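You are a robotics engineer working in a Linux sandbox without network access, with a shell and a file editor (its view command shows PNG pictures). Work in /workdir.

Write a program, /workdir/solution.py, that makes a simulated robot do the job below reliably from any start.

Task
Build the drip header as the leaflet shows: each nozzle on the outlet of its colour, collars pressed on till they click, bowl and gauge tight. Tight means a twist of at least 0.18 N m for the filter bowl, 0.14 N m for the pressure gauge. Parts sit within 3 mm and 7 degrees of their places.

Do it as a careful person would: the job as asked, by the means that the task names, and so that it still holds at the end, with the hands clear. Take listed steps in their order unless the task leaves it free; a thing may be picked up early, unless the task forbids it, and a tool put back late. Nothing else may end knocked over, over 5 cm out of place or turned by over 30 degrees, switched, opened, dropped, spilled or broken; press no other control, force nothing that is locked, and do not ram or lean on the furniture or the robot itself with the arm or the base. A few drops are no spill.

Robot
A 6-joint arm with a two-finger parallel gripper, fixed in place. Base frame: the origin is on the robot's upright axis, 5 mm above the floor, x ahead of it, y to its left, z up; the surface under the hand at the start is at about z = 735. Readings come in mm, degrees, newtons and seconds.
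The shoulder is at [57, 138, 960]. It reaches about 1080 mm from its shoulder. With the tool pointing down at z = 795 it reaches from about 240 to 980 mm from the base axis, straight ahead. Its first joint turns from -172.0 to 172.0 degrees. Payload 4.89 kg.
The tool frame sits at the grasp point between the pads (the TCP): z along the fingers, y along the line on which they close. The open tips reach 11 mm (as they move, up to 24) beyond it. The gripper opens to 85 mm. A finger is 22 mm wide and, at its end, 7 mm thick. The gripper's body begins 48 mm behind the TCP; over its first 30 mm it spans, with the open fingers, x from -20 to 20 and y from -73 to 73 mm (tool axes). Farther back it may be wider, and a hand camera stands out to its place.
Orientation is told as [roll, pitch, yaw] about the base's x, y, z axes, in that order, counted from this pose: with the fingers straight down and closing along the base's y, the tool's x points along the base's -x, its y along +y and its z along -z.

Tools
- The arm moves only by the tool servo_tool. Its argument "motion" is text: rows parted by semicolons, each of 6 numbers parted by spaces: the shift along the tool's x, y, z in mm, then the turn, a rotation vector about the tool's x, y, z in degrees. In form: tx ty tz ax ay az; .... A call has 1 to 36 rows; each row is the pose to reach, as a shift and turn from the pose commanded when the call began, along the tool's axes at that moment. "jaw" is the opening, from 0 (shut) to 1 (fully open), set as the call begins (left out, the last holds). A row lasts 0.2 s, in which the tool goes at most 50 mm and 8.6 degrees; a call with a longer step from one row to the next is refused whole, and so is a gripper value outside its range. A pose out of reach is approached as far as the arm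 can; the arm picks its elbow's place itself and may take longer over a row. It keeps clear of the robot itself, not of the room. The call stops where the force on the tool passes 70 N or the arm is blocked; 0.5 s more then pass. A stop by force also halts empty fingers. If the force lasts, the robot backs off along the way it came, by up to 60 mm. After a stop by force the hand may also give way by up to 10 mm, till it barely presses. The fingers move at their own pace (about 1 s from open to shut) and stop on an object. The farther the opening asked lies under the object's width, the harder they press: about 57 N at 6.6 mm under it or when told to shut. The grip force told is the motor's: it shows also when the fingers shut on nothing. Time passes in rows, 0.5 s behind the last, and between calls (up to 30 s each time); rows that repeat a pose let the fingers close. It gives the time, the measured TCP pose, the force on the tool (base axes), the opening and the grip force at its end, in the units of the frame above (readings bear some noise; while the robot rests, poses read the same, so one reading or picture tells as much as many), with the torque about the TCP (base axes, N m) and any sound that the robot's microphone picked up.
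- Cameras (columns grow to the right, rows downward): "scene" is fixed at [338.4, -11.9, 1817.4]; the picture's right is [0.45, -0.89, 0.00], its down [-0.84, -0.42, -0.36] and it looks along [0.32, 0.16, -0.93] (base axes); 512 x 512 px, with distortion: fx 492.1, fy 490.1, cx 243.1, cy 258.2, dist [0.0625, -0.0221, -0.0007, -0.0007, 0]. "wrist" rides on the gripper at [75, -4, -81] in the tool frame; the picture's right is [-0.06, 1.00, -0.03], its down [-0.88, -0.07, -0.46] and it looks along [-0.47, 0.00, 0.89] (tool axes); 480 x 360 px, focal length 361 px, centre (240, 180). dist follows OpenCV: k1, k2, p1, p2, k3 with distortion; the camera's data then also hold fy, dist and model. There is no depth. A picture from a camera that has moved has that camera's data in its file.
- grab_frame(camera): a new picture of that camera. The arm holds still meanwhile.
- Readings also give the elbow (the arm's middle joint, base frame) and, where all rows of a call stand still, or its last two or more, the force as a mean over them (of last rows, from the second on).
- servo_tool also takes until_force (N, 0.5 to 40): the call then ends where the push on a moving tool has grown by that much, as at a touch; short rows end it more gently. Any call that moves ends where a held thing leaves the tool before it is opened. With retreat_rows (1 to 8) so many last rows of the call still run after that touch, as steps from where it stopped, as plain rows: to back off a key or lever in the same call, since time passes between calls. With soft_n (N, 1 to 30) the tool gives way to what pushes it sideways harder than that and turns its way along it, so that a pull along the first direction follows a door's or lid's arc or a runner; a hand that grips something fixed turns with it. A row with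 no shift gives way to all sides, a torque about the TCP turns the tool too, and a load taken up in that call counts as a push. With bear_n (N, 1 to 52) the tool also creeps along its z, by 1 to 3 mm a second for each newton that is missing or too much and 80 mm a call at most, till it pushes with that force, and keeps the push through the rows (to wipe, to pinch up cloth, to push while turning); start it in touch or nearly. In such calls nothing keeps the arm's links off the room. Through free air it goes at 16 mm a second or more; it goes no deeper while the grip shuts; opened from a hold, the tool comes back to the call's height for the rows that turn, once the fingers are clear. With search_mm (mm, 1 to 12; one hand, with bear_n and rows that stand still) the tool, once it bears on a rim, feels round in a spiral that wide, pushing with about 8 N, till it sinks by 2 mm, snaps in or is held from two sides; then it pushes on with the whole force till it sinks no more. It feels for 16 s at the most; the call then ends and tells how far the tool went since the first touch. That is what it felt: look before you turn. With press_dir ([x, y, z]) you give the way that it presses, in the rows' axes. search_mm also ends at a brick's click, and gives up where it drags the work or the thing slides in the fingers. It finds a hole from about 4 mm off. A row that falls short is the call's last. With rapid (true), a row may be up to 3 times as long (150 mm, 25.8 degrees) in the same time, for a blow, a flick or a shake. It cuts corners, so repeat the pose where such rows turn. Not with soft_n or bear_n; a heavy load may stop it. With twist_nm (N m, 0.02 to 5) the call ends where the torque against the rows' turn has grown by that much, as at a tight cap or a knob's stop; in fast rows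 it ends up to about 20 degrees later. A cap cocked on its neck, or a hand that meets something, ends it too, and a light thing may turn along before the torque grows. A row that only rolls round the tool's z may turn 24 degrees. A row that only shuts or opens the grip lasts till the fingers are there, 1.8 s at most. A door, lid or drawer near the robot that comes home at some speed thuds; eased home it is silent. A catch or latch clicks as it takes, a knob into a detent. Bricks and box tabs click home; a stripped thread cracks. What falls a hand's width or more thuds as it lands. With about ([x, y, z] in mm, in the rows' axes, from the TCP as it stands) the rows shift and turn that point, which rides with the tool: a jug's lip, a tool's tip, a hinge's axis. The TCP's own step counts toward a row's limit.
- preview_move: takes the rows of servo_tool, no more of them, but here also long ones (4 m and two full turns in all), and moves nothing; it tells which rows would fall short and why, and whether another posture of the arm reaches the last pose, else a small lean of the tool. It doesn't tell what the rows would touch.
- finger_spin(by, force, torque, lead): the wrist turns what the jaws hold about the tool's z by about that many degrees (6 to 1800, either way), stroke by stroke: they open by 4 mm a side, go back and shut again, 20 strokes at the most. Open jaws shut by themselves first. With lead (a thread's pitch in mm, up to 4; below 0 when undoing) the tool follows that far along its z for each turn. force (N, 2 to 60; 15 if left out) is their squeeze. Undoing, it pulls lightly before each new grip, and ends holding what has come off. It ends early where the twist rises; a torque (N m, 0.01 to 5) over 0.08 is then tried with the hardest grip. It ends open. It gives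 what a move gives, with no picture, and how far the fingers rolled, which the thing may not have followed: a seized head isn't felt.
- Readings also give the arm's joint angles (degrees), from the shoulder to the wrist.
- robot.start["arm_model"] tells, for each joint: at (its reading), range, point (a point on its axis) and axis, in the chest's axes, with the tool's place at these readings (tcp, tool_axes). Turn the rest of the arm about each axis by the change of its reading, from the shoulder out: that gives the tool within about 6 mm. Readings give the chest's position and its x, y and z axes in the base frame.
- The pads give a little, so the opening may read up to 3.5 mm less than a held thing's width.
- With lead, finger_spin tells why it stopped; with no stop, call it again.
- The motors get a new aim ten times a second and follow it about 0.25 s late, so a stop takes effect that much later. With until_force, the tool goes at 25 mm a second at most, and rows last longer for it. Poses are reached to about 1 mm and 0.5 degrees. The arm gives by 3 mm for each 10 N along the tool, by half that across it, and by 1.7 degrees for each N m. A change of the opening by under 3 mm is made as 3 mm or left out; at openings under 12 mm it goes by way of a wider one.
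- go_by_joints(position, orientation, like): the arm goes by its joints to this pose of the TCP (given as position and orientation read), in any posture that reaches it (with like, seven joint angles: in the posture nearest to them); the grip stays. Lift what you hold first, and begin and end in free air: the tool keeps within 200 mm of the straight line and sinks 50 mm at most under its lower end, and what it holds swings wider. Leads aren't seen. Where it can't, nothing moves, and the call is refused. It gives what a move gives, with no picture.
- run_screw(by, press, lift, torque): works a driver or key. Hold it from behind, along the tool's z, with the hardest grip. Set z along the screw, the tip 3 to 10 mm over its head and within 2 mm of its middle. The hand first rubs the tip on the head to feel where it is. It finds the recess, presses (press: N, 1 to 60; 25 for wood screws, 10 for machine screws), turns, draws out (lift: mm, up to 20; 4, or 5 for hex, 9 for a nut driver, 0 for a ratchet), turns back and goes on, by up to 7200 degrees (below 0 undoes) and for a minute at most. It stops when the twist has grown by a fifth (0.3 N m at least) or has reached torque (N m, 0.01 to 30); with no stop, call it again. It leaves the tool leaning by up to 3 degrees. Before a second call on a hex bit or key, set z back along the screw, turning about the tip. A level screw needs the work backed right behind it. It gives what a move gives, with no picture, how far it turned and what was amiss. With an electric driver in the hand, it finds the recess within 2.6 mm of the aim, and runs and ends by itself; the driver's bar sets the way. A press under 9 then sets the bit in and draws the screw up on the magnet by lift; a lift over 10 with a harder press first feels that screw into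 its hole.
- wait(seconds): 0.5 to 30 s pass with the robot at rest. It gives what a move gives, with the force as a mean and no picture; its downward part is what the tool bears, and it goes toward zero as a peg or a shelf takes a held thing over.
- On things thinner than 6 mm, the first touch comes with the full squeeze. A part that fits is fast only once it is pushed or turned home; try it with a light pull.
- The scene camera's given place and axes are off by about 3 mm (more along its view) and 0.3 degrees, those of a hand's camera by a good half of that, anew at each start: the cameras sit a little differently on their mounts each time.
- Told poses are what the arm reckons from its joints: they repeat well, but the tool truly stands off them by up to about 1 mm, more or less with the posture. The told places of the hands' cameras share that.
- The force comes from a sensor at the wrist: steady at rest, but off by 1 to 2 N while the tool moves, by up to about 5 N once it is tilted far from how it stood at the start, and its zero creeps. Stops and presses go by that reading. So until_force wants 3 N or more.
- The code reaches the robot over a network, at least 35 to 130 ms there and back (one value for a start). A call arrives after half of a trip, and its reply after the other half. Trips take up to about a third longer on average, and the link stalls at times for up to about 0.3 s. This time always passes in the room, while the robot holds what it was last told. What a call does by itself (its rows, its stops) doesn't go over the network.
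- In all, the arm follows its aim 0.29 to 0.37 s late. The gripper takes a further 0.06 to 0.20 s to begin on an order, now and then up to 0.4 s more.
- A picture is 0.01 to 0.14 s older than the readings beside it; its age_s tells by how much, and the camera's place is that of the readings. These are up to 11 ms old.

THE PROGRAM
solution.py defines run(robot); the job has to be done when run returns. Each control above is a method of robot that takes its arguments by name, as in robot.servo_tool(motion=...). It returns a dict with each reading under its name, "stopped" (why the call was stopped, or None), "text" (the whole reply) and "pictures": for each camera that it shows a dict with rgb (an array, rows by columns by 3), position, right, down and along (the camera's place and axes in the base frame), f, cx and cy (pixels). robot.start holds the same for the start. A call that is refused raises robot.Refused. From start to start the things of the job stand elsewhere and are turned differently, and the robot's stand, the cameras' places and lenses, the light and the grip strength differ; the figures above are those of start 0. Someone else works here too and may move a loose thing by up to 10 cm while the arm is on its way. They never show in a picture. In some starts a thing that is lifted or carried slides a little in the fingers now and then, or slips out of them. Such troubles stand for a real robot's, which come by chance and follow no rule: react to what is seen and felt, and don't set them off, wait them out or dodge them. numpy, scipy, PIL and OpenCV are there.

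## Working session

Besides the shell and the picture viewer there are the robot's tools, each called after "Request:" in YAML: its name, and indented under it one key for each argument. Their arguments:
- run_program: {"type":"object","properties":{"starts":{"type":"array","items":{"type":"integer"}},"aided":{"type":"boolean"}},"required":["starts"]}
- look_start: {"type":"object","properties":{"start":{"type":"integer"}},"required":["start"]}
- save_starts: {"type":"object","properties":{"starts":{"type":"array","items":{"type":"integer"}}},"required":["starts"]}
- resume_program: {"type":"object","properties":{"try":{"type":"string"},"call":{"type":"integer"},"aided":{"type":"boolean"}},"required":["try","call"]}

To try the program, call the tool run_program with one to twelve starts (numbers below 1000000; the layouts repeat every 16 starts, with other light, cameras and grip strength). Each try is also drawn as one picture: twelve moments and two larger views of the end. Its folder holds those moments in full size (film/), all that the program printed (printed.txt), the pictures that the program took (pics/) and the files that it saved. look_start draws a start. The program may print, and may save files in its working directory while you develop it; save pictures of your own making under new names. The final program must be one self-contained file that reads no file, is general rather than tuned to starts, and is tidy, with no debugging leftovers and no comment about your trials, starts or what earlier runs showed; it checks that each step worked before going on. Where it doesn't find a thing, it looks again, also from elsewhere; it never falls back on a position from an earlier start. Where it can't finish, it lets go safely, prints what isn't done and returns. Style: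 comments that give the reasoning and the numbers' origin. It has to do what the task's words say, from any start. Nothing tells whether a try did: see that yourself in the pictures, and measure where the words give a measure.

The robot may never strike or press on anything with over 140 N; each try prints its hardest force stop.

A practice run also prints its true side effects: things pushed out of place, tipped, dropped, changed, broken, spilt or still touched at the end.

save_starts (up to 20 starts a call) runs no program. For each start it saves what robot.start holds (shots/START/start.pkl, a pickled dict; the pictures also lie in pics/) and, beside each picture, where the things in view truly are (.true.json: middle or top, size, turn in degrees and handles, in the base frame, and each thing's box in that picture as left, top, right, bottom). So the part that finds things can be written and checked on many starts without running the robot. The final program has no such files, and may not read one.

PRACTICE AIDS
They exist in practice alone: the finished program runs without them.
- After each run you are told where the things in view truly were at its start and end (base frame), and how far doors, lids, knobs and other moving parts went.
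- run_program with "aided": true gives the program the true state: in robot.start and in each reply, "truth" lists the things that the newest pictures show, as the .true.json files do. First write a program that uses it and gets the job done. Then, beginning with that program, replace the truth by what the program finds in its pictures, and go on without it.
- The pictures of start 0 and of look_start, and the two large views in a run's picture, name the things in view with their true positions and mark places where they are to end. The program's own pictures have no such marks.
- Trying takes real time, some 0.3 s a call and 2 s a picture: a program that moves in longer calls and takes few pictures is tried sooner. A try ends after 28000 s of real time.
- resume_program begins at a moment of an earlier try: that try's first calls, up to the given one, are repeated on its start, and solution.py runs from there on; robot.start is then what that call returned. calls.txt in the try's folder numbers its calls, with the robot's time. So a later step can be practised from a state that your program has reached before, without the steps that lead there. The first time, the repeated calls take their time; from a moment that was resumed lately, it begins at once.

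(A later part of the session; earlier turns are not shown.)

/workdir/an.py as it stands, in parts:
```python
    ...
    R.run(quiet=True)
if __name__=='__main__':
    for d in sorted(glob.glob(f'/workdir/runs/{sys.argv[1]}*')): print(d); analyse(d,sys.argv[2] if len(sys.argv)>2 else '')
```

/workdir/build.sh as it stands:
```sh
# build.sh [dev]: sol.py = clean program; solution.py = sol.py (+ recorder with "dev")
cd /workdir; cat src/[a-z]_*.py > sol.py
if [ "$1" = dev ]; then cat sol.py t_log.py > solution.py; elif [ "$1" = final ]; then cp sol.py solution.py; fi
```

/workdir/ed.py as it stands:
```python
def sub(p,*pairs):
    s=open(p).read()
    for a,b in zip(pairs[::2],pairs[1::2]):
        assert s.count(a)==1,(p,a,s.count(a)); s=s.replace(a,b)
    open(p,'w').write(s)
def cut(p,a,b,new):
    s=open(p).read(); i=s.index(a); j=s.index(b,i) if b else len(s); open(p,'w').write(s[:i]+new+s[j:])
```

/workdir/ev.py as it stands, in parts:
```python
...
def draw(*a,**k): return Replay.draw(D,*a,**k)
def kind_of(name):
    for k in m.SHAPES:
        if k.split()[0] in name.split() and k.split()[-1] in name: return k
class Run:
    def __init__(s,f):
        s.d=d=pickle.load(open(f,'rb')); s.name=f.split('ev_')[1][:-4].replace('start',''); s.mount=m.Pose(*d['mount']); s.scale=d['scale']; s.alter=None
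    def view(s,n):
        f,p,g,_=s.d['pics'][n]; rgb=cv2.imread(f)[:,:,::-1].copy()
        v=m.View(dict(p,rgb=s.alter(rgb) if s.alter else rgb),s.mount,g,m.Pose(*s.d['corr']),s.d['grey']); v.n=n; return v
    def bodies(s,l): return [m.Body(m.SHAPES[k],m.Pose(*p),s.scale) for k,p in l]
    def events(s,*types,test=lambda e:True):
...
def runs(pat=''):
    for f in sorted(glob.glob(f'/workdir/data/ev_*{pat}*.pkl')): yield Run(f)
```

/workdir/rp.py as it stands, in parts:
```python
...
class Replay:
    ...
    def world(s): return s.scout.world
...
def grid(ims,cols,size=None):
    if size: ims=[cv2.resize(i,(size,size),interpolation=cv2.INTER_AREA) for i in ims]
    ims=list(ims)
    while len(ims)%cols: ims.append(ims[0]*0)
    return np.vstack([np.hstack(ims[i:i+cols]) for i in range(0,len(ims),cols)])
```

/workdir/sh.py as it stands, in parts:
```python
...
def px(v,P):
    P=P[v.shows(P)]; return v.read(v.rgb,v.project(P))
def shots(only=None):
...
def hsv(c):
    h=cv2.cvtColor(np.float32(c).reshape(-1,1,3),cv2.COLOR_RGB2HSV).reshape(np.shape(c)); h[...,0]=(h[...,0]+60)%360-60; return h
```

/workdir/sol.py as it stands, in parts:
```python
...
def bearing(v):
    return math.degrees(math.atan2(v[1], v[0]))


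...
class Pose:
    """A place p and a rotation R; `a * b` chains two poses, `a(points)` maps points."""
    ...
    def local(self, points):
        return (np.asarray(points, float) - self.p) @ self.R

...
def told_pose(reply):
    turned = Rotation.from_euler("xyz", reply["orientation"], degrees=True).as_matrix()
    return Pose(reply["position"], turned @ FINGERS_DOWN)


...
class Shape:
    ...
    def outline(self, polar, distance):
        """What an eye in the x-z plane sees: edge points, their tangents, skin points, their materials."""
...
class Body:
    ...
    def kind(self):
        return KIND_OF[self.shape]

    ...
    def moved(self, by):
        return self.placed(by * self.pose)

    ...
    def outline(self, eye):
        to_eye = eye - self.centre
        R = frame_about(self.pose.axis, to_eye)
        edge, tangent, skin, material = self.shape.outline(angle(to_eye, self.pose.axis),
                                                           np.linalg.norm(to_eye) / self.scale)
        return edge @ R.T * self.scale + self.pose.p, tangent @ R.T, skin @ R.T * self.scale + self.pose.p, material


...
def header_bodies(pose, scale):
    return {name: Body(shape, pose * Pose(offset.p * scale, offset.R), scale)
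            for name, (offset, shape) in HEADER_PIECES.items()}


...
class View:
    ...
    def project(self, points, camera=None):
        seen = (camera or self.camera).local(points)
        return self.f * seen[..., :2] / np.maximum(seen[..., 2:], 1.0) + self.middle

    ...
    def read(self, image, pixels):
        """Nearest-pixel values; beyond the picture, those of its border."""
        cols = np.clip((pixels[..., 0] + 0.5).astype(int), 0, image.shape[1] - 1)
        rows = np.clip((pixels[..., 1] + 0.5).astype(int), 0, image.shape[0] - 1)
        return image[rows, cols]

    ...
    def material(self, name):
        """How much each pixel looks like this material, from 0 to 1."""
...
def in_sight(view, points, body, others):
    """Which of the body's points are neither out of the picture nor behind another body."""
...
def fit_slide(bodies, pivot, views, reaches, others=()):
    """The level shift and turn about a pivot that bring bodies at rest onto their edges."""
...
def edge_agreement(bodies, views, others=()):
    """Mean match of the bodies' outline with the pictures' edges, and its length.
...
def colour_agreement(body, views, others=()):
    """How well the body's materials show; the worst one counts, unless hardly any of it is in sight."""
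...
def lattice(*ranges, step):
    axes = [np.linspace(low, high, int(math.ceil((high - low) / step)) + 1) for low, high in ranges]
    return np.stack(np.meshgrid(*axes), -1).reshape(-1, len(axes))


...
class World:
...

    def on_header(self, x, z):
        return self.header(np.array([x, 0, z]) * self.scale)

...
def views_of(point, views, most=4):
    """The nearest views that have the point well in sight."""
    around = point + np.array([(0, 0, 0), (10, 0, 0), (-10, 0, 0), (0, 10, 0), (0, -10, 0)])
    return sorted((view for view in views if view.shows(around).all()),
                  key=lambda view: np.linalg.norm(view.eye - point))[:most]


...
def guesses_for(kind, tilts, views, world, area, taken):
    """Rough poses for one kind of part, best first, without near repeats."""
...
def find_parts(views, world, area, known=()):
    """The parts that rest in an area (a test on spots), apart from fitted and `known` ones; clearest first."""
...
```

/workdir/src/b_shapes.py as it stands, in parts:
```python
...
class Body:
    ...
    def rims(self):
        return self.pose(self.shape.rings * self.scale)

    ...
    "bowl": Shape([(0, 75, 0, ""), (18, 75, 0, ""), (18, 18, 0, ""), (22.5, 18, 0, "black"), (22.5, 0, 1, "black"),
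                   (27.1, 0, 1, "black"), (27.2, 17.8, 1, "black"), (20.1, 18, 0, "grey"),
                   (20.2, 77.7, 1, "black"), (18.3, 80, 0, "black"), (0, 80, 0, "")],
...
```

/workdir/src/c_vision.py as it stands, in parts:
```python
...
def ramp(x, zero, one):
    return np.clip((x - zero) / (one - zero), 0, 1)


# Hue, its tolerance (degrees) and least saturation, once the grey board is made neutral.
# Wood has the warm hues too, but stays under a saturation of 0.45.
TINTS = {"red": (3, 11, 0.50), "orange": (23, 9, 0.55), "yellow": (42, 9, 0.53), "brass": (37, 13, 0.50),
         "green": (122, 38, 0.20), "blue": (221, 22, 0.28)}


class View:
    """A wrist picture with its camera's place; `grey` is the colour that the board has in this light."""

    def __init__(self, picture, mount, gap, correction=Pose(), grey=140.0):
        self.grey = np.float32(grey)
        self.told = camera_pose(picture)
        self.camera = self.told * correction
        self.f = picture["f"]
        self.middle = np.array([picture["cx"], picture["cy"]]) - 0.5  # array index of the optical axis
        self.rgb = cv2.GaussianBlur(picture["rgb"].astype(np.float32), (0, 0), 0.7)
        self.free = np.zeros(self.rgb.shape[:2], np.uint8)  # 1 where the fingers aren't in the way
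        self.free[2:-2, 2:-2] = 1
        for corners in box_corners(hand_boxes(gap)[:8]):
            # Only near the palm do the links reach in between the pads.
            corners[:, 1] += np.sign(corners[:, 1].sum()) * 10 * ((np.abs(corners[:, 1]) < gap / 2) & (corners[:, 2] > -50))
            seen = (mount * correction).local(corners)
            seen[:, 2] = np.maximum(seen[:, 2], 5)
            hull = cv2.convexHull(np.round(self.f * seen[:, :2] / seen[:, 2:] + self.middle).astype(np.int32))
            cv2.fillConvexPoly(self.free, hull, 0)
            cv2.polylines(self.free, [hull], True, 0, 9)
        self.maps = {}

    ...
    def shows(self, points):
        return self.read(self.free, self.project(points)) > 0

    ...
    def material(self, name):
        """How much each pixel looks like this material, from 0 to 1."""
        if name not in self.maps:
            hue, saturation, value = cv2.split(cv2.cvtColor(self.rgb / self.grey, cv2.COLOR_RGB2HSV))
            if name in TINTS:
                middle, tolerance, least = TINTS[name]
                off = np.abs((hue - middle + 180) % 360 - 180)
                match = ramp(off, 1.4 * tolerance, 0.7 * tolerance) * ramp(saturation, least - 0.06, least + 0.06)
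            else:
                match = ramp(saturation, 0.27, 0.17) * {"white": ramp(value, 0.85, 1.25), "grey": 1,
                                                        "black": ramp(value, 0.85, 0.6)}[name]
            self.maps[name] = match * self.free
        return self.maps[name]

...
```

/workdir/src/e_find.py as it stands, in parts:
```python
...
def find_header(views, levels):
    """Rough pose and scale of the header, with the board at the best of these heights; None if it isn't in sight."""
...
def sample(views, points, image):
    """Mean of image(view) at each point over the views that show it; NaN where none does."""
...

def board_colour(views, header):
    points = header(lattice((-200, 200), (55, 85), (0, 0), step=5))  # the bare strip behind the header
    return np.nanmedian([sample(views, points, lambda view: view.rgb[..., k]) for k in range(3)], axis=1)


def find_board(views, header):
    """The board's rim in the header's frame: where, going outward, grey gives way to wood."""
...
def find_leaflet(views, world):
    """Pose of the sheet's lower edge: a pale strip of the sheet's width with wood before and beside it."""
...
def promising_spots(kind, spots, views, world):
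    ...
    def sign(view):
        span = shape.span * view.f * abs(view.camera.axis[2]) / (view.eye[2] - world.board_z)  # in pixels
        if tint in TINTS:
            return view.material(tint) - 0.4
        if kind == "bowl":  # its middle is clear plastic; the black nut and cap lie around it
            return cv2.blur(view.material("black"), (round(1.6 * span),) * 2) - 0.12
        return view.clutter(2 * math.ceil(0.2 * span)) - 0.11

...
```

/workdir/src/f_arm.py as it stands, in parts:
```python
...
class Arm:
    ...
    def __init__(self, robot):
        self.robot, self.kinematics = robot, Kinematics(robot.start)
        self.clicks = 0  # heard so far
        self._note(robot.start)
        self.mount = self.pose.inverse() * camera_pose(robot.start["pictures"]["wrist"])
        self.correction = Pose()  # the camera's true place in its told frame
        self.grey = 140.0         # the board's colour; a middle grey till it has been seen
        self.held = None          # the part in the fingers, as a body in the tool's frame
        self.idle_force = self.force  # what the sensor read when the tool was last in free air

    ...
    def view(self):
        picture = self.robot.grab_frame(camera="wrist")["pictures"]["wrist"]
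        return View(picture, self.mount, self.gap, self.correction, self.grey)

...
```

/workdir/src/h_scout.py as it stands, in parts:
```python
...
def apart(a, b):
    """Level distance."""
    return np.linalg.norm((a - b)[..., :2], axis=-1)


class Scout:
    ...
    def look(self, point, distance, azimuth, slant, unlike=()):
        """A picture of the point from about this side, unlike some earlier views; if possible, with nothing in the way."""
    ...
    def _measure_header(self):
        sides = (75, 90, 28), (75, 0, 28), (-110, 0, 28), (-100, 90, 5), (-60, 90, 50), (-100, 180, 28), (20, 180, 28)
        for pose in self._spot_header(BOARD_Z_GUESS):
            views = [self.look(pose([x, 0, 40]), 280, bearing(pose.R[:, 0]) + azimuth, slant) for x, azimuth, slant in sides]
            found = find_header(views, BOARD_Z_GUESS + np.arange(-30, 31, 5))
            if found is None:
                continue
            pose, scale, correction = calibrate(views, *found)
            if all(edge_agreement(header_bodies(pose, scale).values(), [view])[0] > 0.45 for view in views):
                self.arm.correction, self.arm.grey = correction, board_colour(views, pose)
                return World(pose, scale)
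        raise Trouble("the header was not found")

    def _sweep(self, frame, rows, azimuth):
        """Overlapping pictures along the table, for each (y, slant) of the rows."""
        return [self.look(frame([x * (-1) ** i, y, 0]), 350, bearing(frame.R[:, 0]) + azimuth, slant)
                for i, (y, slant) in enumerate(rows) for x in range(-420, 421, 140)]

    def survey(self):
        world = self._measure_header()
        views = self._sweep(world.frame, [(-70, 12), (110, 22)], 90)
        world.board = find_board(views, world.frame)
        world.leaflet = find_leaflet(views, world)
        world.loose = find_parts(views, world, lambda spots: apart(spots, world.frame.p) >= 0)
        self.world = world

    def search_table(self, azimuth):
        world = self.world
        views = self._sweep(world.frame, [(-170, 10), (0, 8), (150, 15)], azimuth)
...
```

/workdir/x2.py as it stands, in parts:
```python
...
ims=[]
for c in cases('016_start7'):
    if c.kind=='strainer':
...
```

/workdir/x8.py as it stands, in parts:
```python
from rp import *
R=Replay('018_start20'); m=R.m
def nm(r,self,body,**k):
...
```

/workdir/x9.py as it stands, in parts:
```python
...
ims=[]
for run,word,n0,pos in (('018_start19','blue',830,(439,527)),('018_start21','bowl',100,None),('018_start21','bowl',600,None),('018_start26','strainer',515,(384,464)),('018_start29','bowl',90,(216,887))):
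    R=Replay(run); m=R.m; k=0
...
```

```bash
cd /workdir && cat > c4.py <<'E'
from sh import *
import collections
A=collections.defaultdict(list)
for s in shots():
    if s.board is None or s.wood is None: continue
    v=s.view
    # pad faces
    P=np.vstack([m.lattice((-8,8),(y,y),(-20,6),step=2) for y in (-42.5,42.5)]); u=v.project(m.told_pose(s.start)(P))
    ok=(u>3).all(1)&(u<[476,356]).all(1); f=np.median(v.read(v.rgb,u[ok]),0); fm=v.read(v.rgb,u[ok]).mean(0)
    A['finger raw'].append(hsv(f/140)); A['finger/board'].append(hsv(fm/s.board)); A['n'].append((ok.sum(),0,0))
    h=hsv(v.rgb); sel=(h[...,1]<0.2)&(h[...,2]>90)&(v.free>0); g=v.rgb[sel].mean(0); A['pale/board'].append(hsv(g/s.board))
    H=m.header_bodies(s.header,s.scale); mo=m.fit_slide(list(H.values()),s.header.p,[v],(4,3,2,1)); H={k:b.moved(mo) for k,b in H.items()}
    A['wood/f'].append(hsv(s.wood/fm))
    for k,b in H.items():
        if 'dot' not in k: continue
        skin,mat=b.outline(v.eye)[2:]; keep=m.in_sight(v,skin,b,H.values())
        if keep.sum()>15:
            c=np.median(px(v,skin[keep]),0); A[k+'/f'].append(hsv(c/fm)); A[k+'/pale'].append(hsv(c/g))
for k in sorted(A):
    a=np.array(A[k]); q=np.percentile(a[:,:3],[0,5,50,95,100],axis=0)
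    print(f'{k:22s}{len(a):4d} H',q[:,0].round().astype(int),'S',q[:,1],'V',q[:,2])
E
python c4.py
```

```text
blue dot/f              59 H [217 218 221 224 226] S [0.49 0.55 0.63 0.74 0.75] V [3.2  3.48 4.43 5.18 5.51]
blue dot/pale           59 H [216 216 221 224 225] S [0.41 0.46 0.56 0.67 0.68] V [0.94 1.04 1.13 1.27 1.35]
finger raw              74 H [-30  18  37  64 149] S [0.02 0.08 0.21 0.33 0.36] V [0.22 0.23 0.3  0.37 0.42]
finger/board            74 H [17 21 26 31 35] S [0.13 0.13 0.19 0.25 0.28] V [0.24 0.26 0.29 0.36 0.41]
green dot/f             56 H [137 138 147 157 173] S [0.32 0.38 0.44 0.52 0.56] V [2.43 2.6  3.34 3.85 4.  ]
green dot/pale          56 H [123 127 132 140 142] S [0.26 0.31 0.41 0.47 0.5 ] V [0.8  0.84 0.94 1.05 1.11]
n                       74 H [108 188 250 252 252] S [0. 0. 0. 0. 0.] V [0. 0. 0. 0. 0.]
pale/board              74 H [-48 -30  16 258 296] S [0.   0.   0.02 0.08 0.12] V [0.81 0.86 0.98 1.03 1.07]
red dot/f               59 H [-19 -15  -4   4   7] S [0.29 0.4  0.52 0.67 0.69] V [2.41 2.91 3.77 4.4  4.55]
red dot/pale            59 H [-10  -6   1   8  10] S [0.34 0.47 0.6  0.71 0.73] V [0.93 1.02 1.15 1.31 1.38]
wood/f                  74 H [-27  -4  35  56  61] S [0.04 0.08 0.19 0.33 0.39] V [2.51 3.43 4.2  5.12 5.38]
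yellow dot/f            61 H [39 46 51 55 56] S [0.31 0.4  0.52 0.68 0.73] V [3.12 3.42 4.54 5.16 5.42]
yellow dot/pale         61 H [36 40 44 47 48] S [0.4  0.48 0.6  0.75 0.78] V [1.21 1.26 1.38 1.55 1.57]
```

```bash
cd /workdir && cat > mg.py <<'E'
"""margins of true parts: edge and colour agreement per kind (current sol.py) -> data/mg.pkl"""
from ev import *
import collections,sys
np.set_printoptions(precision=2,suppress=True,linewidth=190)
A=collections.defaultdict(list)
for r in runs():
    if r.name[:3]=='016' and int(r.name[4:]) in (1,2,9,11,12,14): continue
    for e in r.events('survey','inspect','on_header'):
        for b in e.found:
            true=any(k==b.kind and np.linalg.norm(c-b.centre)<5 for k,c,t in e.truth)
            vs=m.views_of(b.centre,e.views); oth=[*e.world.assembly,*e.known,*e.found]
            if not vs: continue
            A[(b.kind.split()[0] if 'nozzle' in b.kind else b.kind,'hdr' if e.type=='on_header' else 'up' if b.tilt<30 else 'lie',true)].append((m.edge_agreement([b],vs,oth)[0],m.colour_agreement(b,vs,oth),r.name,e.n))
pickle.dump(dict(A),open('data/mg.pkl','wb'))
for k in sorted(A,key=lambda k:(not k[2],k)):
    a=np.array([x[:2] for x in A[k]]); w=A[k][a[:,1].argmin()]; we=A[k][a[:,0].argmin()]
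    q=[0,5,50] if k[2] else [0,50,100]
    print(f'{str(k):30s}{len(a):4d} edge',np.percentile(a[:,0],q),we[2:],'col',np.percentile(a[:,1],q),w[2:])
E
time python mg.py
```

```text
('blue', 'hdr', True)           17 edge [0.63 0.64 0.71] ('018_20', 719) col [1. 1. 1.] ('016_8', 704)
('blue', 'lie', True)           20 edge [0.42 0.51 0.68] ('018_19', 838) col [0.9  0.91 0.97] ('016_13', 44)
('blue', 'up', True)            36 edge [0.64 0.65 0.74] ('018_20', 44) col [0.88 0.93 0.99] ('017_12', 44)
('bowl', 'hdr', True)           21 edge [0.42 0.44 0.53] ('015_10', 148) col [0.46 0.48 0.59] ('017_6', 220)
('bowl', 'lie', True)           49 edge [0.41 0.46 0.58] ('018_19', 140) col [0.73 0.82 0.97] ('015_5', 91)
('bowl', 'up', True)           123 edge [0.58 0.69 0.74] ('015_10', 72) col [0.41 0.42 0.45] ('018_21', 976)
('cartridge', 'hdr', True)      23 edge [0.83 0.83 0.86] ('017_12', 70) col [0.93 0.98 1.  ] ('017_9', 68)
('cartridge', 'lie', True)      12 edge [0.55 0.58 0.66] ('018_19', 82) col [1. 1. 1.] ('018_20', 44)
('cartridge', 'up', True)       43 edge [0.79 0.8  0.87] ('018_21', 44) col [0.89 0.91 0.99] ('018_26', 44)
('collar', 'hdr', True)         70 edge [0.63 0.65 0.69] ('016_8', 801) col [0.88 0.92 0.96] ('016_8', 768)
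('collar', 'lie', True)          3 edge [0.61 0.61 0.63] ('016_13', 701) col [1. 1. 1.] ('016_13', 701)
('collar', 'up', True)         189 edge [0.6  0.65 0.7 ] ('017_11', 44) col [0.77 0.95 1.  ] ('016_4', 752)
('gauge', 'hdr', True)          21 edge [0.73 0.74 0.79] ('017_2', 379) col [0.96 0.96 0.98] ('018_19', 483)
('gauge', 'lie', True)          11 edge [0.27 0.28 0.55] ('017_12', 44) col [0.43 0.47 0.74] ('018_20', 333)
('gauge', 'up', True)           49 edge [0.6  0.61 0.69] ('017_11', 44) col [0.95 0.96 0.99] ('015_5', 192)
('green', 'hdr', True)          17 edge [0.61 0.61 0.67] ('016_8', 729) col [0.99 1.   1.  ] ('016_4', 693)
('green', 'lie', True)           6 edge [0.52 0.53 0.58] ('016_3', 60) col [0.96 0.96 1.  ] ('018_20', 763)
('green', 'up', True)           49 edge [0.53 0.61 0.7 ] ('018_21', 44) col [0.9  0.95 0.99] ('017_12', 44)
('red', 'hdr', True)            18 edge [0.62 0.64 0.7 ] ('016_8', 546) col [0.94 0.95 0.98] ('017_15', 525)
('red', 'lie', True)             7 edge [0.54 0.54 0.57] ('015_0', 428) col [0.94 0.94 0.97] ('015_0', 428)
('red', 'up', True)            147 edge [0.55 0.56 0.6 ] ('018_21', 936) col [0.76 0.77 0.79] ('018_21', 718)
('strainer', 'hdr', True)       80 edge [0.74 0.75 0.78] ('016_7', 514) col [0.85 0.86 0.9 ] ('016_7', 592)
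('strainer', 'lie', True)       50 edge [0.36 0.4  0.52] ('018_23', 751) col [0.53 0.6  0.89] ('015_10', 44)
('strainer', 'up', True)       228 edge [0.54 0.6  0.69] ('015_10', 72) col [0.74 0.82 0.91] ('016_7', 318)
('yellow', 'hdr', True)         18 edge [0.66 0.67 0.74] ('016_8', 571) col [0.95 0.96 0.98] ('017_15', 549)
('yellow', 'lie', True)          2 edge [0.58 0.58 0.59] ('017_1', 494) col [1. 1. 1.] ('017_1', 44)
('yellow', 'up', True)         148 edge [0.51 0.53 0.57] ('018_21', 581) col [0.86 0.94 1.  ] ('018_24', 415)
('blue', 'up', False)            1 edge [0.6 0.6 0.6] ('018_19', 60) col [0.92 0.92 0.92] ('018_19', 60)
('gauge', 'lie', False)          2 edge [0.23 0.31 0.38] ('015_5', 44) col [0.68 0.79 0.9 ] ('015_5', 44)
('strainer', 'lie', False)       4 edge [0.36 0.38 0.41] ('017_9', 362) col [0.57 0.7  0.75] ('017_9', 362)
('strainer', 'up', False)       35 edge [0.35 0.4  0.7 ] ('018_26', 448) col [0.5  0.71 0.93] ('018_24', 415)
real	0m49.778s
user	0m48.951s
sys	0m1.711s
```

```bash
cd /workdir && cat > c5.py <<'E'
from ev import *
ims=[]
for r in runs():
    seen=set()
    for e in r.events('inspect','on_header',test=lambda e:any(k=='bowl' for k,_ in e['found'])):
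        b=[b for b in e.found if b.kind=='bowl'][0]; key=(e.type,b.tilt<30)
        if key in seen or r.name not in ('015_10','018_21','017_6','018_19','015_5','017_14','017_12'): continue
        seen.add(key); v=e.views[0]
        im=cv2.resize(draw(v,[],2,box=(b.centre,95)),(200,200),interpolation=cv2.INTER_AREA)
        skin,mat=b.outline(v.eye)[2:]
        cv2.putText(im,r.name+' '+' '.join(f"{n[0]}{v.read(v.material(n),v.project(skin[mat==n])).mean():.2f}" for n in sorted(set(mat))),(2,12),0,0.45,(255,0,255),1); ims.append(im)
cv2.imwrite('v/c5.png',grid(ims,7))
E
python c5.py
```

```text
(no output)
```

View /workdir/v/c5.png

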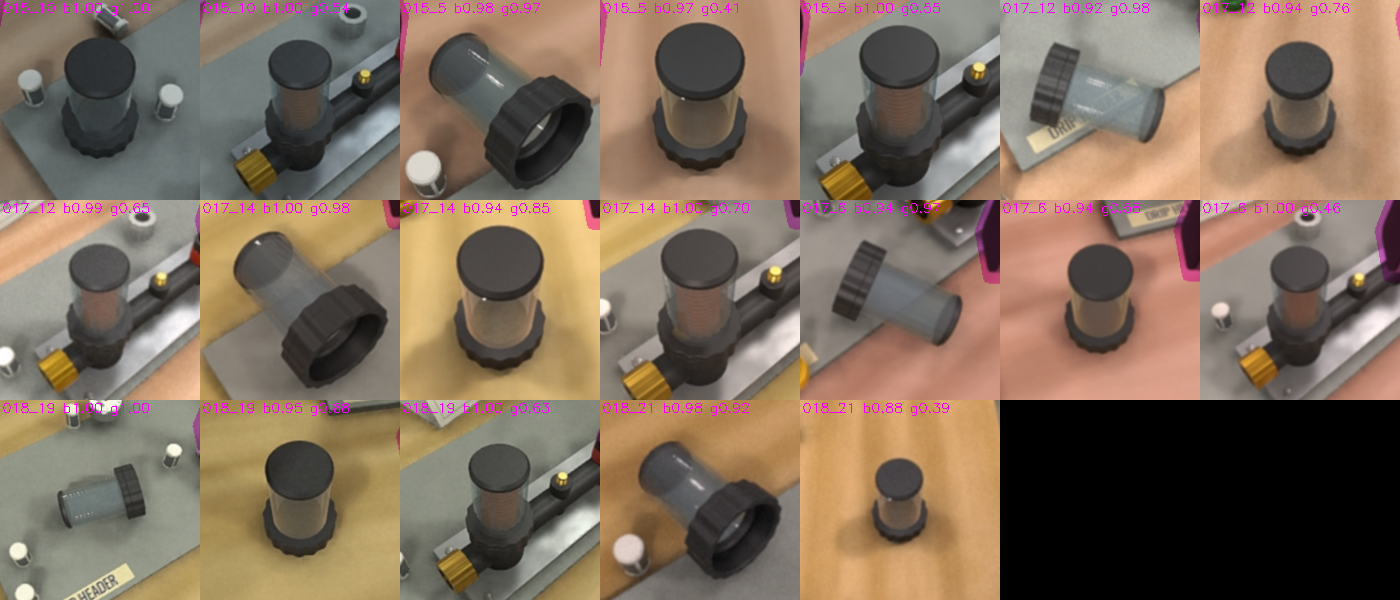

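```bash
cd /workdir && cat > p1.py <<'E'
from ed import *
sub('src/b_shapes.py','(20.1, 18, 0, "grey"),','(20.1, 18, 0, ""),')
sub('src/c_vision.py','''# Hue, its tolerance (degrees) and least saturation, once the grey board is made neutral.
# Wood has the warm hues too, but stays under a saturation of 0.45.
TINTS = {"red": (3, 11, 0.50), "orange": (23, 9, 0.55), "yellow": (42, 9, 0.53), "brass": (37, 13, 0.50),
         "green": (122, 38, 0.20), "blue": (221, 22, 0.28)}


class View:
    """A wrist picture with its camera's place; `grey` is the colour that the board has in this light."""

    def __init__(self, picture, mount, gap, correction=Pose(), grey=140.0):
        self.grey = np.float32(grey)
''','''# Hue, its tolerance (degrees) and least saturation, once the grey board is made neutral.
TINTS = {"red": (2, 13, 0.40), "orange": (23, 9, 0.55), "yellow": (42, 10, 0.45), "brass": (38, 16, 0.36),
         "green": (122, 38, 0.20), "blue": (221, 22, 0.28)}

Palette = namedtuple("Palette", "board wood")  # their RGB values in this light


def guess_palette(rgb):
    """Board and wood, taken to be the cooler and the warmer group among a picture's lit pixels."""
    pixels = rgb[::4, ::4].reshape(-1, 3) + 1
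    pixels = pixels[pixels.max(1) >= 0.6 * np.median(pixels.max(1))]
    warmth = np.log(pixels[:, 0] / pixels[:, 2])
    split = np.percentile(warmth, [8, 92]).mean()
    return Palette(np.median(pixels[warmth <= split], 0), np.median(pixels[warmth >= split], 0))


def hsv(rgb):
    return cv2.split(cv2.cvtColor(np.array(rgb, np.float32, ndmin=3), cv2.COLOR_RGB2HSV))


class View:
    """A wrist picture with its camera's place."""

    def __init__(self, picture, mount, gap, correction=Pose(), palette=None):
''','''        self.free = np.zeros(self.rgb.shape[:2], np.uint8)''','''        self.palette = palette or guess_palette(self.rgb)
        self.free = np.zeros(self.rgb.shape[:2], np.uint8)''',
'''            hue, saturation, value = cv2.split(cv2.cvtColor(self.rgb / self.grey, cv2.COLOR_RGB2HSV))
''','''            hue, saturation, value = hsv(self.rgb / self.palette.board)
''','''ramp(saturation, 0.27, 0.17) * {"white": ramp(value, 0.85, 1.25), "grey": 1,
                                                        "black": ramp(value, 0.85, 0.6)}[name]
            self.maps[name] = match * self.free
''','''ramp(saturation, 0.3, 0.18) * {"white": ramp(value, 0.8, 1.2), "grey": 1,
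                                                       "black": ramp(value, 0.85, 0.6)}[name]
            # The wood may be nearly grey or nearly yellow, but its grain stays within 0.06 on the colour wheel.
            wood_hue, wood_saturation, _ = hsv(self.palette.wood / self.palette.board)
            x, y = cv2.polarToCart(saturation, hue - wood_hue, angleInDegrees=True)
            self.maps[name] = match * ramp(np.hypot(x - wood_saturation, y), 0.06, 0.13) * self.free
''')
sub('src/f_arm.py','''        self.grey = 140.0         # the board's colour; a middle grey till it has been seen
''','''        self.palette = None       # guessed from each picture till the board has been found
''','self.correction, self.grey)','self.correction, self.palette)')
sub('src/e_find.py','''def board_colour(views, header):
    points = header(lattice((-200, 200), (55, 85), (0, 0), step=5))  # the bare strip behind the header
    return np.nanmedian([sample(views, points, lambda view: view.rgb[..., k]) for k in range(3)], axis=1)
''','''def measure_palette(views, header):
    """The colours of a strip of board behind the header and of a strip of wood before it."""

    def colour(ys):
        points = header(lattice((-250, 250), ys, (0, 0), step=5))
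        return np.nanmedian([sample(views, points, lambda view: view.rgb[..., k]) for k in range(3)], axis=1)

    return Palette(colour((55, 85)), colour((-140, -80)))
''')
sub('src/h_scout.py','self.arm.correction, self.arm.grey = correction, board_colour(views, pose)','self.arm.correction, self.arm.palette = correction, measure_palette(views, pose)')
sub('ev.py',"s.alter=None\n","""s.alter=None; s.pal=None
        n0=d['events'][0]['views'][0]; s.calns=[n for n in sorted(d['pics']) if n<n0][-7:]; s.overns=[n for n in sorted(d['pics']) if n<n0][:-7]; s.learn()
    def learn(s): s.pal=None; s.pal=m.measure_palette([s.view(n) for n in s.calns],m.Pose(*s.d['frame']))
""","s.d['grey']","s.pal")
E
python p1.py && sh build.sh dev && cat > c6.py <<'E'
from ev import *
from sh import shots,hsv
def score(views,pose,scale):
    P=m.header_bodies(pose,scale); return np.mean([m.colour_agreement(P[f"{c} {p}"],views) for c in m.COLOURS for p in ('dot','outlet')])
for r in runs():
    if r.name[:3]=='016' and int(r.name[4:]) in (1,2,9,11,12,14): continue
    pal=r.pal; r.pal=None; F=m.Pose(*r.d['frame']); o=r.view(r.overns[-1]); vs=[r.view(n) for n in r.calns]
    f=m.find_header([o],[745]); g=m.find_header(vs,745+np.arange(-30,31,5)); r.pal=pal
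    e=next(r.events('survey')); b=m.find_board(e.views,F); L=m.find_leaflet(e.views,e.world)
    print(f'{r.name:7s}',len(r.overns),'over',f and (round(score([o],*f),2),round(float(m.apart(f[0].p,F.p)))),'cal',g and (round(score(vs,*g),2),round(np.linalg.norm(g[0].p-F.p))),'palerr %.2f'%max(hsv(v.palette.board/pal.board)[1] for v in vs+[o]),'wood',hsv(pal.wood/pal.board),'board',(b-e.world.board).ravel(),'leaf',round(np.linalg.norm(L.p-e.world.leaflet.p)))
out=[]
for s in shots():
    P=m.header_bodies(s.header,s.scale)
    if all(s.view.shows(P[f'{c} {p}'].rims()).all() for c in m.COLOURS for p in ('dot','outlet')):
        f=m.find_header([s.view],[745]); out.append((s.n,f and round(float(score([s.view],*f)),2),f and round(float(m.apart(f[0].p,s.header.p)))))
print(out)
E
python c6.py 2>&1 | sed 's/np.float32//g'
```

```text
015_0   1 over ((0.8), 1) cal ((0.92), 2) palerr 0.02 wood [27.47  0.33  1.18] board [0. 0. 0. 0.] leaf 0
015_10  1 over ((0.88), 1) cal ((0.86), 3) palerr 0.01 wood [24.24  0.27  1.35] board [ 0.  0. -1. -1.] leaf 0
015_5   1 over ((0.97), 1) cal ((0.94), 2) palerr 0.04 wood [20.29  0.33  1.35] board [-1.  0.  0.  0.] leaf 0
016_13  1 over ((0.85), 1) cal ((0.89), 1) palerr 0.02 wood [31.01  0.31  1.41] board [1. 0. 0. 0.] leaf 0
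016_3   9 over ((0.93), 4) cal ((0.94), 2) palerr 0.02 wood [31.34  0.36  1.3 ] board [-1.  0.  0.  0.] leaf 0
016_4   1 over ((0.85), 1) cal ((0.93), 0) palerr 0.02 wood [39.13  0.38  1.13] board [0. 0. 0. 0.] leaf 0
016_7   1 over ((0.99), 1) cal ((0.92), 0) palerr 0.02 wood [39.06  0.35  1.03] board [0. 0. 0. 0.] leaf 0
016_8   1 over ((0.92), 4) cal ((0.85), 3) palerr 0.04 wood [29.51  0.34  1.24] board [-1.  0.  0.  0.] leaf 0
017_1   1 over ((0.97), 0) cal ((0.89), 3) palerr 0.04 wood [32.62  0.31  1.06] board [0. 0. 0. 0.] leaf 0
017_11  1 over ((0.88), 0) cal ((0.94), 2) palerr 0.02 wood [36.54  0.3   1.57] board [1. 0. 0. 0.] leaf 0
017_12  1 over ((0.92), 1) cal ((0.84), 4) palerr 0.02 wood [22.74  0.34  1.48] board [0. 0. 0. 0.] leaf 0
017_14  1 over ((0.93), 0) cal ((0.91), 3) palerr 0.04 wood [43.73  0.37  1.4 ] board [0. 0. 0. 0.] leaf 0
017_15  1 over ((0.78), 5) cal ((0.93), 1) palerr 0.04 wood [38.35  0.38  1.34] board [-1.  0.  0.  0.] leaf 0
017_2   1 over ((0.94), 2) cal ((0.94), 2) palerr 0.02 wood [30.67  0.28  1.56] board [ 0.  0. -1.  0.] leaf 4
017_6   1 over ((0.73), 2) cal ((0.9), 1) palerr 0.05 wood [14.49  0.31  1.34] board [0. 0. 0. 0.] leaf 4
017_9   1 over ((0.97), 1) cal ((0.91), 0) palerr 0.01 wood [22.45  0.34  1.31] board [0. 0. 0. 0.] leaf 0
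018_19  9 over (np.float64(0.8), 3) cal ((0.87), 3) palerr 0.01 wood [36.57  0.4   1.33] board [0. 0. 0. 1.] leaf 0
018_20  1 over ((0.77), 2) cal ((0.87), 0) palerr 0.02 wood [14.33  0.25  1.3 ] board [ 1.  1. -1. -1.] leaf 4
018_21  1 over ((0.85), 1) cal ((0.9), 2) palerr 0.02 wood [34.89  0.46  1.42] board [0. 0. 0. 0.] leaf 0
018_23  1 over ((0.95), 1) cal ((0.9), 1) palerr 0.02 wood [28.67  0.4   1.19] board [-1.  0.  1.  0.] leaf 0
018_24  1 over ((0.94), 2) cal ((0.9), 1) palerr 0.04 wood [28.45  0.31  1.45] board [0. 0. 0. 0.] leaf 0
018_26  1 over ((0.84), 1) cal ((0.83), 4) palerr 0.02 wood [13.9   0.21  1.33] board [ 1.  2. -2. -2.] leaf 0
018_29  1 over ((0.85), 1) cal ((0.92), 0) palerr 0.02 wood [18.8   0.33  1.25] board [0. 0. 0. 0.] leaf 0
[(8, 0.94, 6), (12, 0.87, 4), (19, 0.88, 5), (28, 0.94, 3), (33, 0.95, 4), (39, 0.88, 4), (40, 0.88, 7), (42, 0.83, 1), (44, 0.89, 8), (45, 0.9, 1), (46, 0.94, 1), (51, 0.76, 9), (54, 0.76, 9), (62, 0.84, 3), (65, 0.8, 10), (67, 0.85, 7), (76, 0.93, 5), (94, 0.87, 6), (97, 0.84, 6), (106, 0.88, 2), (108, 0.9, 6), (111, 0.84, 11)]
```

```bash
cd /workdir && cat > rc.py <<'E'
"""rc.py TYPES [PAT] [hard]: recall and phantoms of find_parts with the current sol.py; hard = only events with a part that isn't upright"""
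import os; os.environ['OMP_NUM_THREADS']=os.environ['OPENBLAS_NUM_THREADS']='1'
from ev import *
import sys,time,multiprocessing as mp
cv2.setNumThreads(1)
types=sys.argv[1].split(','); pat=sys.argv[2] if len(sys.argv)>2 else ''; hard='hard' in sys.argv
def one(f):
    r=Run(f); out=[]; N=0; t0=time.process_time(); ne=0; seen=[]
    if r.name[:3]=='016' and int(r.name[4:]) in (1,2,9,11,12,14): return
    for e in r.events(*types):
        c,rad=(e.point,e.radius) if e.type=='inspect' else (e.world.frame.p,2000)
        if sum(np.linalg.norm(c-q)<10 for q in seen)>2: continue
        seen.append(c)
        T=[(k,p,t) for k,p,t in e.truth if m.apart(p,c)<rad-8 and e.world.board_z-12<p[2]<e.world.board_z+50 and not any(m.apart(p,b.centre)<6 for b in e.known)]
        if hard and not any(t>30 for k,p,t in T): continue
        F=m.find_parts(e.views,e.world,lambda s:m.apart(s,c)<rad,e.known); N+=len(T); ne+=1
        def same(b,k,p,t): return b.kind==k and np.linalg.norm(b.centre-p)<6 and (abs(b.tilt-t)<12 or b.shape.reversible and abs(180-b.tilt-t)<12)
        for k,p,t in T:
            if not any(same(b,k,p,t) for b in F): out.append(f'{e.n} MISS {k} t{t} d{m.apart(p,c):.0f} v{len(m.views_of(p,e.views))}')
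        for b in F:
            if not any(same(b,*x) for x in e.truth): out.append(f'{e.n} PHAN {b.kind} t{b.tilt:.0f} e{m.edge_agreement([b],m.views_of(b.centre,e.views),e.world.assembly+F)[0]:.2f} '+','.join(f'{k}{t}' for k,p,t in e.truth if m.apart(p,b.centre)<20))
    return f'{r.name} n{N} {(time.process_time()-t0)/max(ne,1):.1f}s '+' | '.join(out)
if __name__=='__main__':
    with mp.Pool(2) as p:
        for x in p.imap(one,sorted(glob.glob(f'/workdir/data/ev_*{pat}*.pkl'))):
            if x: print(x,flush=True)
E
time python rc.py survey
```

```text
015_0 n15 22.7s 44 PHAN strainer t10 e0.38 
015_10 n15 22.5s 44 PHAN strainer t7 e0.36 
015_5 n15 20.6s 44 PHAN strainer t2 e0.40  | 44 PHAN gauge t47 e0.23 
016_13 n15 20.2s 
016_3 n15 21.6s 
016_4 n15 20.1s 44 MISS gauge t90 d309 v1 | 44 PHAN gauge t170 e0.38 gauge90 | 44 PHAN strainer t1 e0.35 
016_7 n15 20.7s 44 MISS bowl t97 d323 v4
016_8 n15 20.0s 
017_1 n15 19.7s 44 PHAN strainer t6 e0.38 
017_11 n15 21.5s 
017_12 n15 21.2s 44 PHAN strainer t5 e0.37 
017_14 n15 22.7s 
017_15 n15 21.6s 
017_2 n15 20.8s 
017_6 n15 21.2s 
017_9 n15 22.4s 44 PHAN strainer t6 e0.38 
018_19 n15 20.7s 60 MISS strainer t0 d322 v1 | 60 MISS blue nozzle t100 d474 v1 | 60 PHAN blue nozzle t6 e0.60 blue nozzle100 | 60 PHAN strainer t6 e0.66 strainer0
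018_20 n15 23.2s 
018_21 n15 21.2s 
018_23 n15 19.8s 
018_24 n15 21.3s 
018_26 n15 21.1s 44 PHAN strainer t6 e0.38 
018_29 n15 21.6s 
real	4m15.785s
user	8m4.302s
sys	0m6.621s
```

```bash
cd /workdir && cat > c7.py <<'E'
from ev import *
from sh import shots
np.set_printoptions(precision=2,suppress=True,linewidth=190)
P=[(*s.header.local(x['centre'])[:2],x['tilt']) for s in shots() for x in s.T if kind_of(x['name'])]; P=np.array(P)
print(len(P),len(np.unique(P.round(-1),axis=0)),np.percentile(P[:,:2],[0,1,50,99,100],axis=0))
ims=[]
for pat in ('018_start19','016_start4','016_start7'):
    r=next(runs(pat)); e=next(r.events('survey')); w=e.world
    xs,ys=np.arange(-600,600,2.),np.arange(300,-300,-2.)
    G=w.frame(np.stack([*np.meshgrid(xs,ys),np.full((len(ys),len(xs)),15)],-1))
    c=sum(v.shows(G).astype(int) for v in e.views); im=cv2.cvtColor((np.minimum(c,4)*60).astype(np.uint8),cv2.COLOR_GRAY2BGR)
    for x,y,t in P: cv2.circle(im,(int((x+600)/2),int((300-y)/2)),1,(0,0,255),-1)
    ims.append(im)
p=[p for k,p,t in e.truth if k=='bowl'][0]; print([ (b.kind,b.tilt) for b in e.found if m.apart(b.centre,p)<20])
ims.append(np.hstack([cv2.resize(draw(v,[],2,box=(p,75)),(300,300)) for v in m.views_of(p,e.views)[:2]]))
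cv2.imwrite('v/c7.png',grid(ims,2))
for b in e.found:
    if b.kind=='bowl': vs=m.views_of(p,e.views); print(m.edge_agreement([b],vs,w.assembly),m.colour_agreement(b,vs,w.assembly))
G=m.guesses_for('bowl',[90,97,104,180],e.views,w,lambda s:m.apart(s,p)>=0,[])
print([(round(float(m.apart(g.centre,p))),round(g.tilt)) for g in G[:30]])
E
python c7.py
```

```text
1108 284 [[-496.94 -204.74]
 [-453.51 -168.1 ]
 [ 120.72   47.63]
 [ 472.06  191.53]
 [ 518.63  223.97]]
[]
[(468, 97), (438, 90), (338, 90), (322, 97), (368, 97), (230, 90), (278, 97), (216, 90), (319, 97), (387, 97), (304, 97), (423, 97), (59, 90), (62, 104)]
```

View /workdir/v/c7.png

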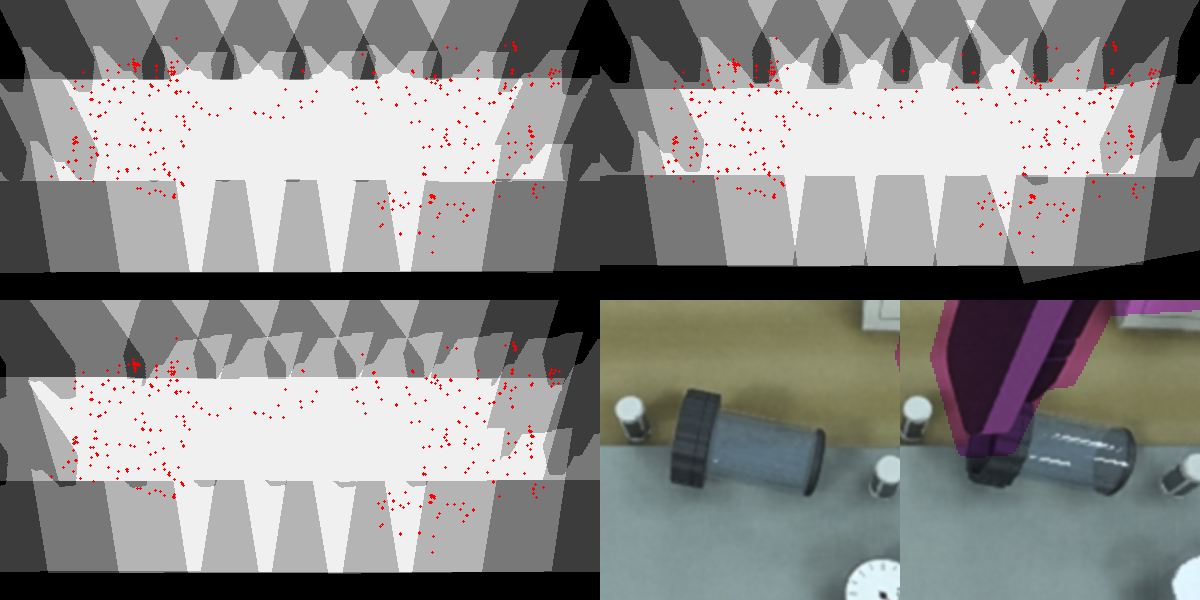

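```bash
cd /workdir && cat > p2.py <<'E'
from ed import *
sub('src/e_find.py','(round(1.6 * span),) * 2) - 0.12','(round(1.8 * span),) * 2) - 0.06')
sub('src/h_scout.py','''        """Overlapping pictures along the table, for each (y, slant) of the rows."""
        return [self.look(frame([x * (-1) ** i, y, 0]), 350, bearing(frame.R[:, 0]) + azimuth, slant)
                for i, (y, slant) in enumerate(rows) for x in range(-420, 421, 140)]
''','''        """Overlapping pictures along the table, for each (y, slant) of the rows; the way back is staggered."""
        there, back = range(-420, 421, 140), range(490, -491, -140)
        return [self.look(frame([x, y, 0]), 350, bearing(frame.R[:, 0]) + azimuth, slant)
                for (y, slant), xs in zip(rows, itertools.cycle((there, back))) for x in xs]
''','''        world.loose = find_parts(views, world, lambda spots: apart(spots, world.frame.p) >= 0)
        self.world = world
''','''        self.world = world
        views += self._sweep(world.frame, [(190, 15)], 90)  # near the leaflet, now that the hand can keep clear of it
        world.loose = find_parts(views, world, lambda spots: apart(spots, world.frame.p) >= 0)
''')
E
python p2.py && sh build.sh dev && time python rc.py inspect '' hard
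```

```text
015_0 n13 1.2s 
015_10 n2 0.9s 
015_5 n3 2.7s 
016_13 n6 0.8s 
016_3 n5 0.9s 
016_4 n3 1.9s 
016_7 n10 1.7s 90 PHAN strainer t7 e0.39 
016_8 n7 0.8s 
017_1 n1 0.7s 
017_11 n7 1.1s 
017_12 n2 2.0s 
017_14 n1 2.5s 
017_15 n2 1.8s 
017_2 n5 1.3s 
017_6 n1 2.8s 
017_9 n1 2.4s 
018_19 n27 1.7s 136 PHAN strainer t4 e0.45  | 136 PHAN strainer t5 e0.39  | 136 PHAN strainer t13 e0.37  | 858 MISS blue nozzle t100 d1 v2 | 863 MISS blue nozzle t100 d1 v2
018_20 n12 1.6s 333 MISS gauge t180 d87 v2 | 333 PHAN collar t29 e0.56 gauge180 | 357 MISS gauge t90 d10 v2
018_21 n3 3.6s 
018_23 n14 1.7s 497 MISS strainer t90 d140 v2
018_24 n7 1.8s 415 MISS strainer t90 d110 v2 | 415 PHAN strainer t10 e0.49  | 415 PHAN strainer t10 e0.47  | 415 PHAN strainer t9 e0.36 
018_26 n11 0.9s 448 PHAN strainer t4 e0.46  | 448 PHAN strainer t5 e0.43  | 448 PHAN strainer t5 e0.35  | 448 PHAN strainer t10 e0.35  | 547 PHAN strainer t14 e0.35 
018_29 n1 2.2s 
real	1m33.490s
user	2m56.931s
sys	0m3.378s
```

```bash
cd /workdir && cat > c8.py <<'E'
from ev import *
ims=[]
for pat,n,kind in (('018_start19',858,'blue nozzle'),('018_start20',333,'gauge'),('018_start20',357,'gauge'),('018_start23',497,'strainer'),('018_start24',415,'strainer'),('016_start4',44,'gauge'),('017_start12',44,'gauge')):
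    r=next(runs(pat)); e=next(r.events('inspect','survey',test=lambda e:e['views'][-1]==n))
    p=[p for k,p,t in e.truth if k==kind and t>30][0]
    for v in (m.views_of(p,e.views)*2)[:2]:
        im=cv2.resize(draw(v,[],3,box=(p,50)),(230,230),interpolation=cv2.INTER_AREA); cv2.putText(im,f'{r.name} {n}',(2,12),0,0.45,(255,0,255),1); ims.append(im)
for pat,n in (('018_start24',415),('018_start26',448)):
    r=next(runs(pat)); e=next(r.events('inspect',test=lambda e:e['views'][-1]==n))
    F=[b for b in e.found if not any(np.linalg.norm(p-b.centre)<8 for k,p,t in e.truth)]
    for v in e.views: ims.append(cv2.resize(draw(v,F,3,box=(F[0].centre,50)),(230,230),interpolation=cv2.INTER_AREA))
cv2.imwrite('v/c8.png',grid(ims,6))
E
python c8.py
```

```text
(no output)
```

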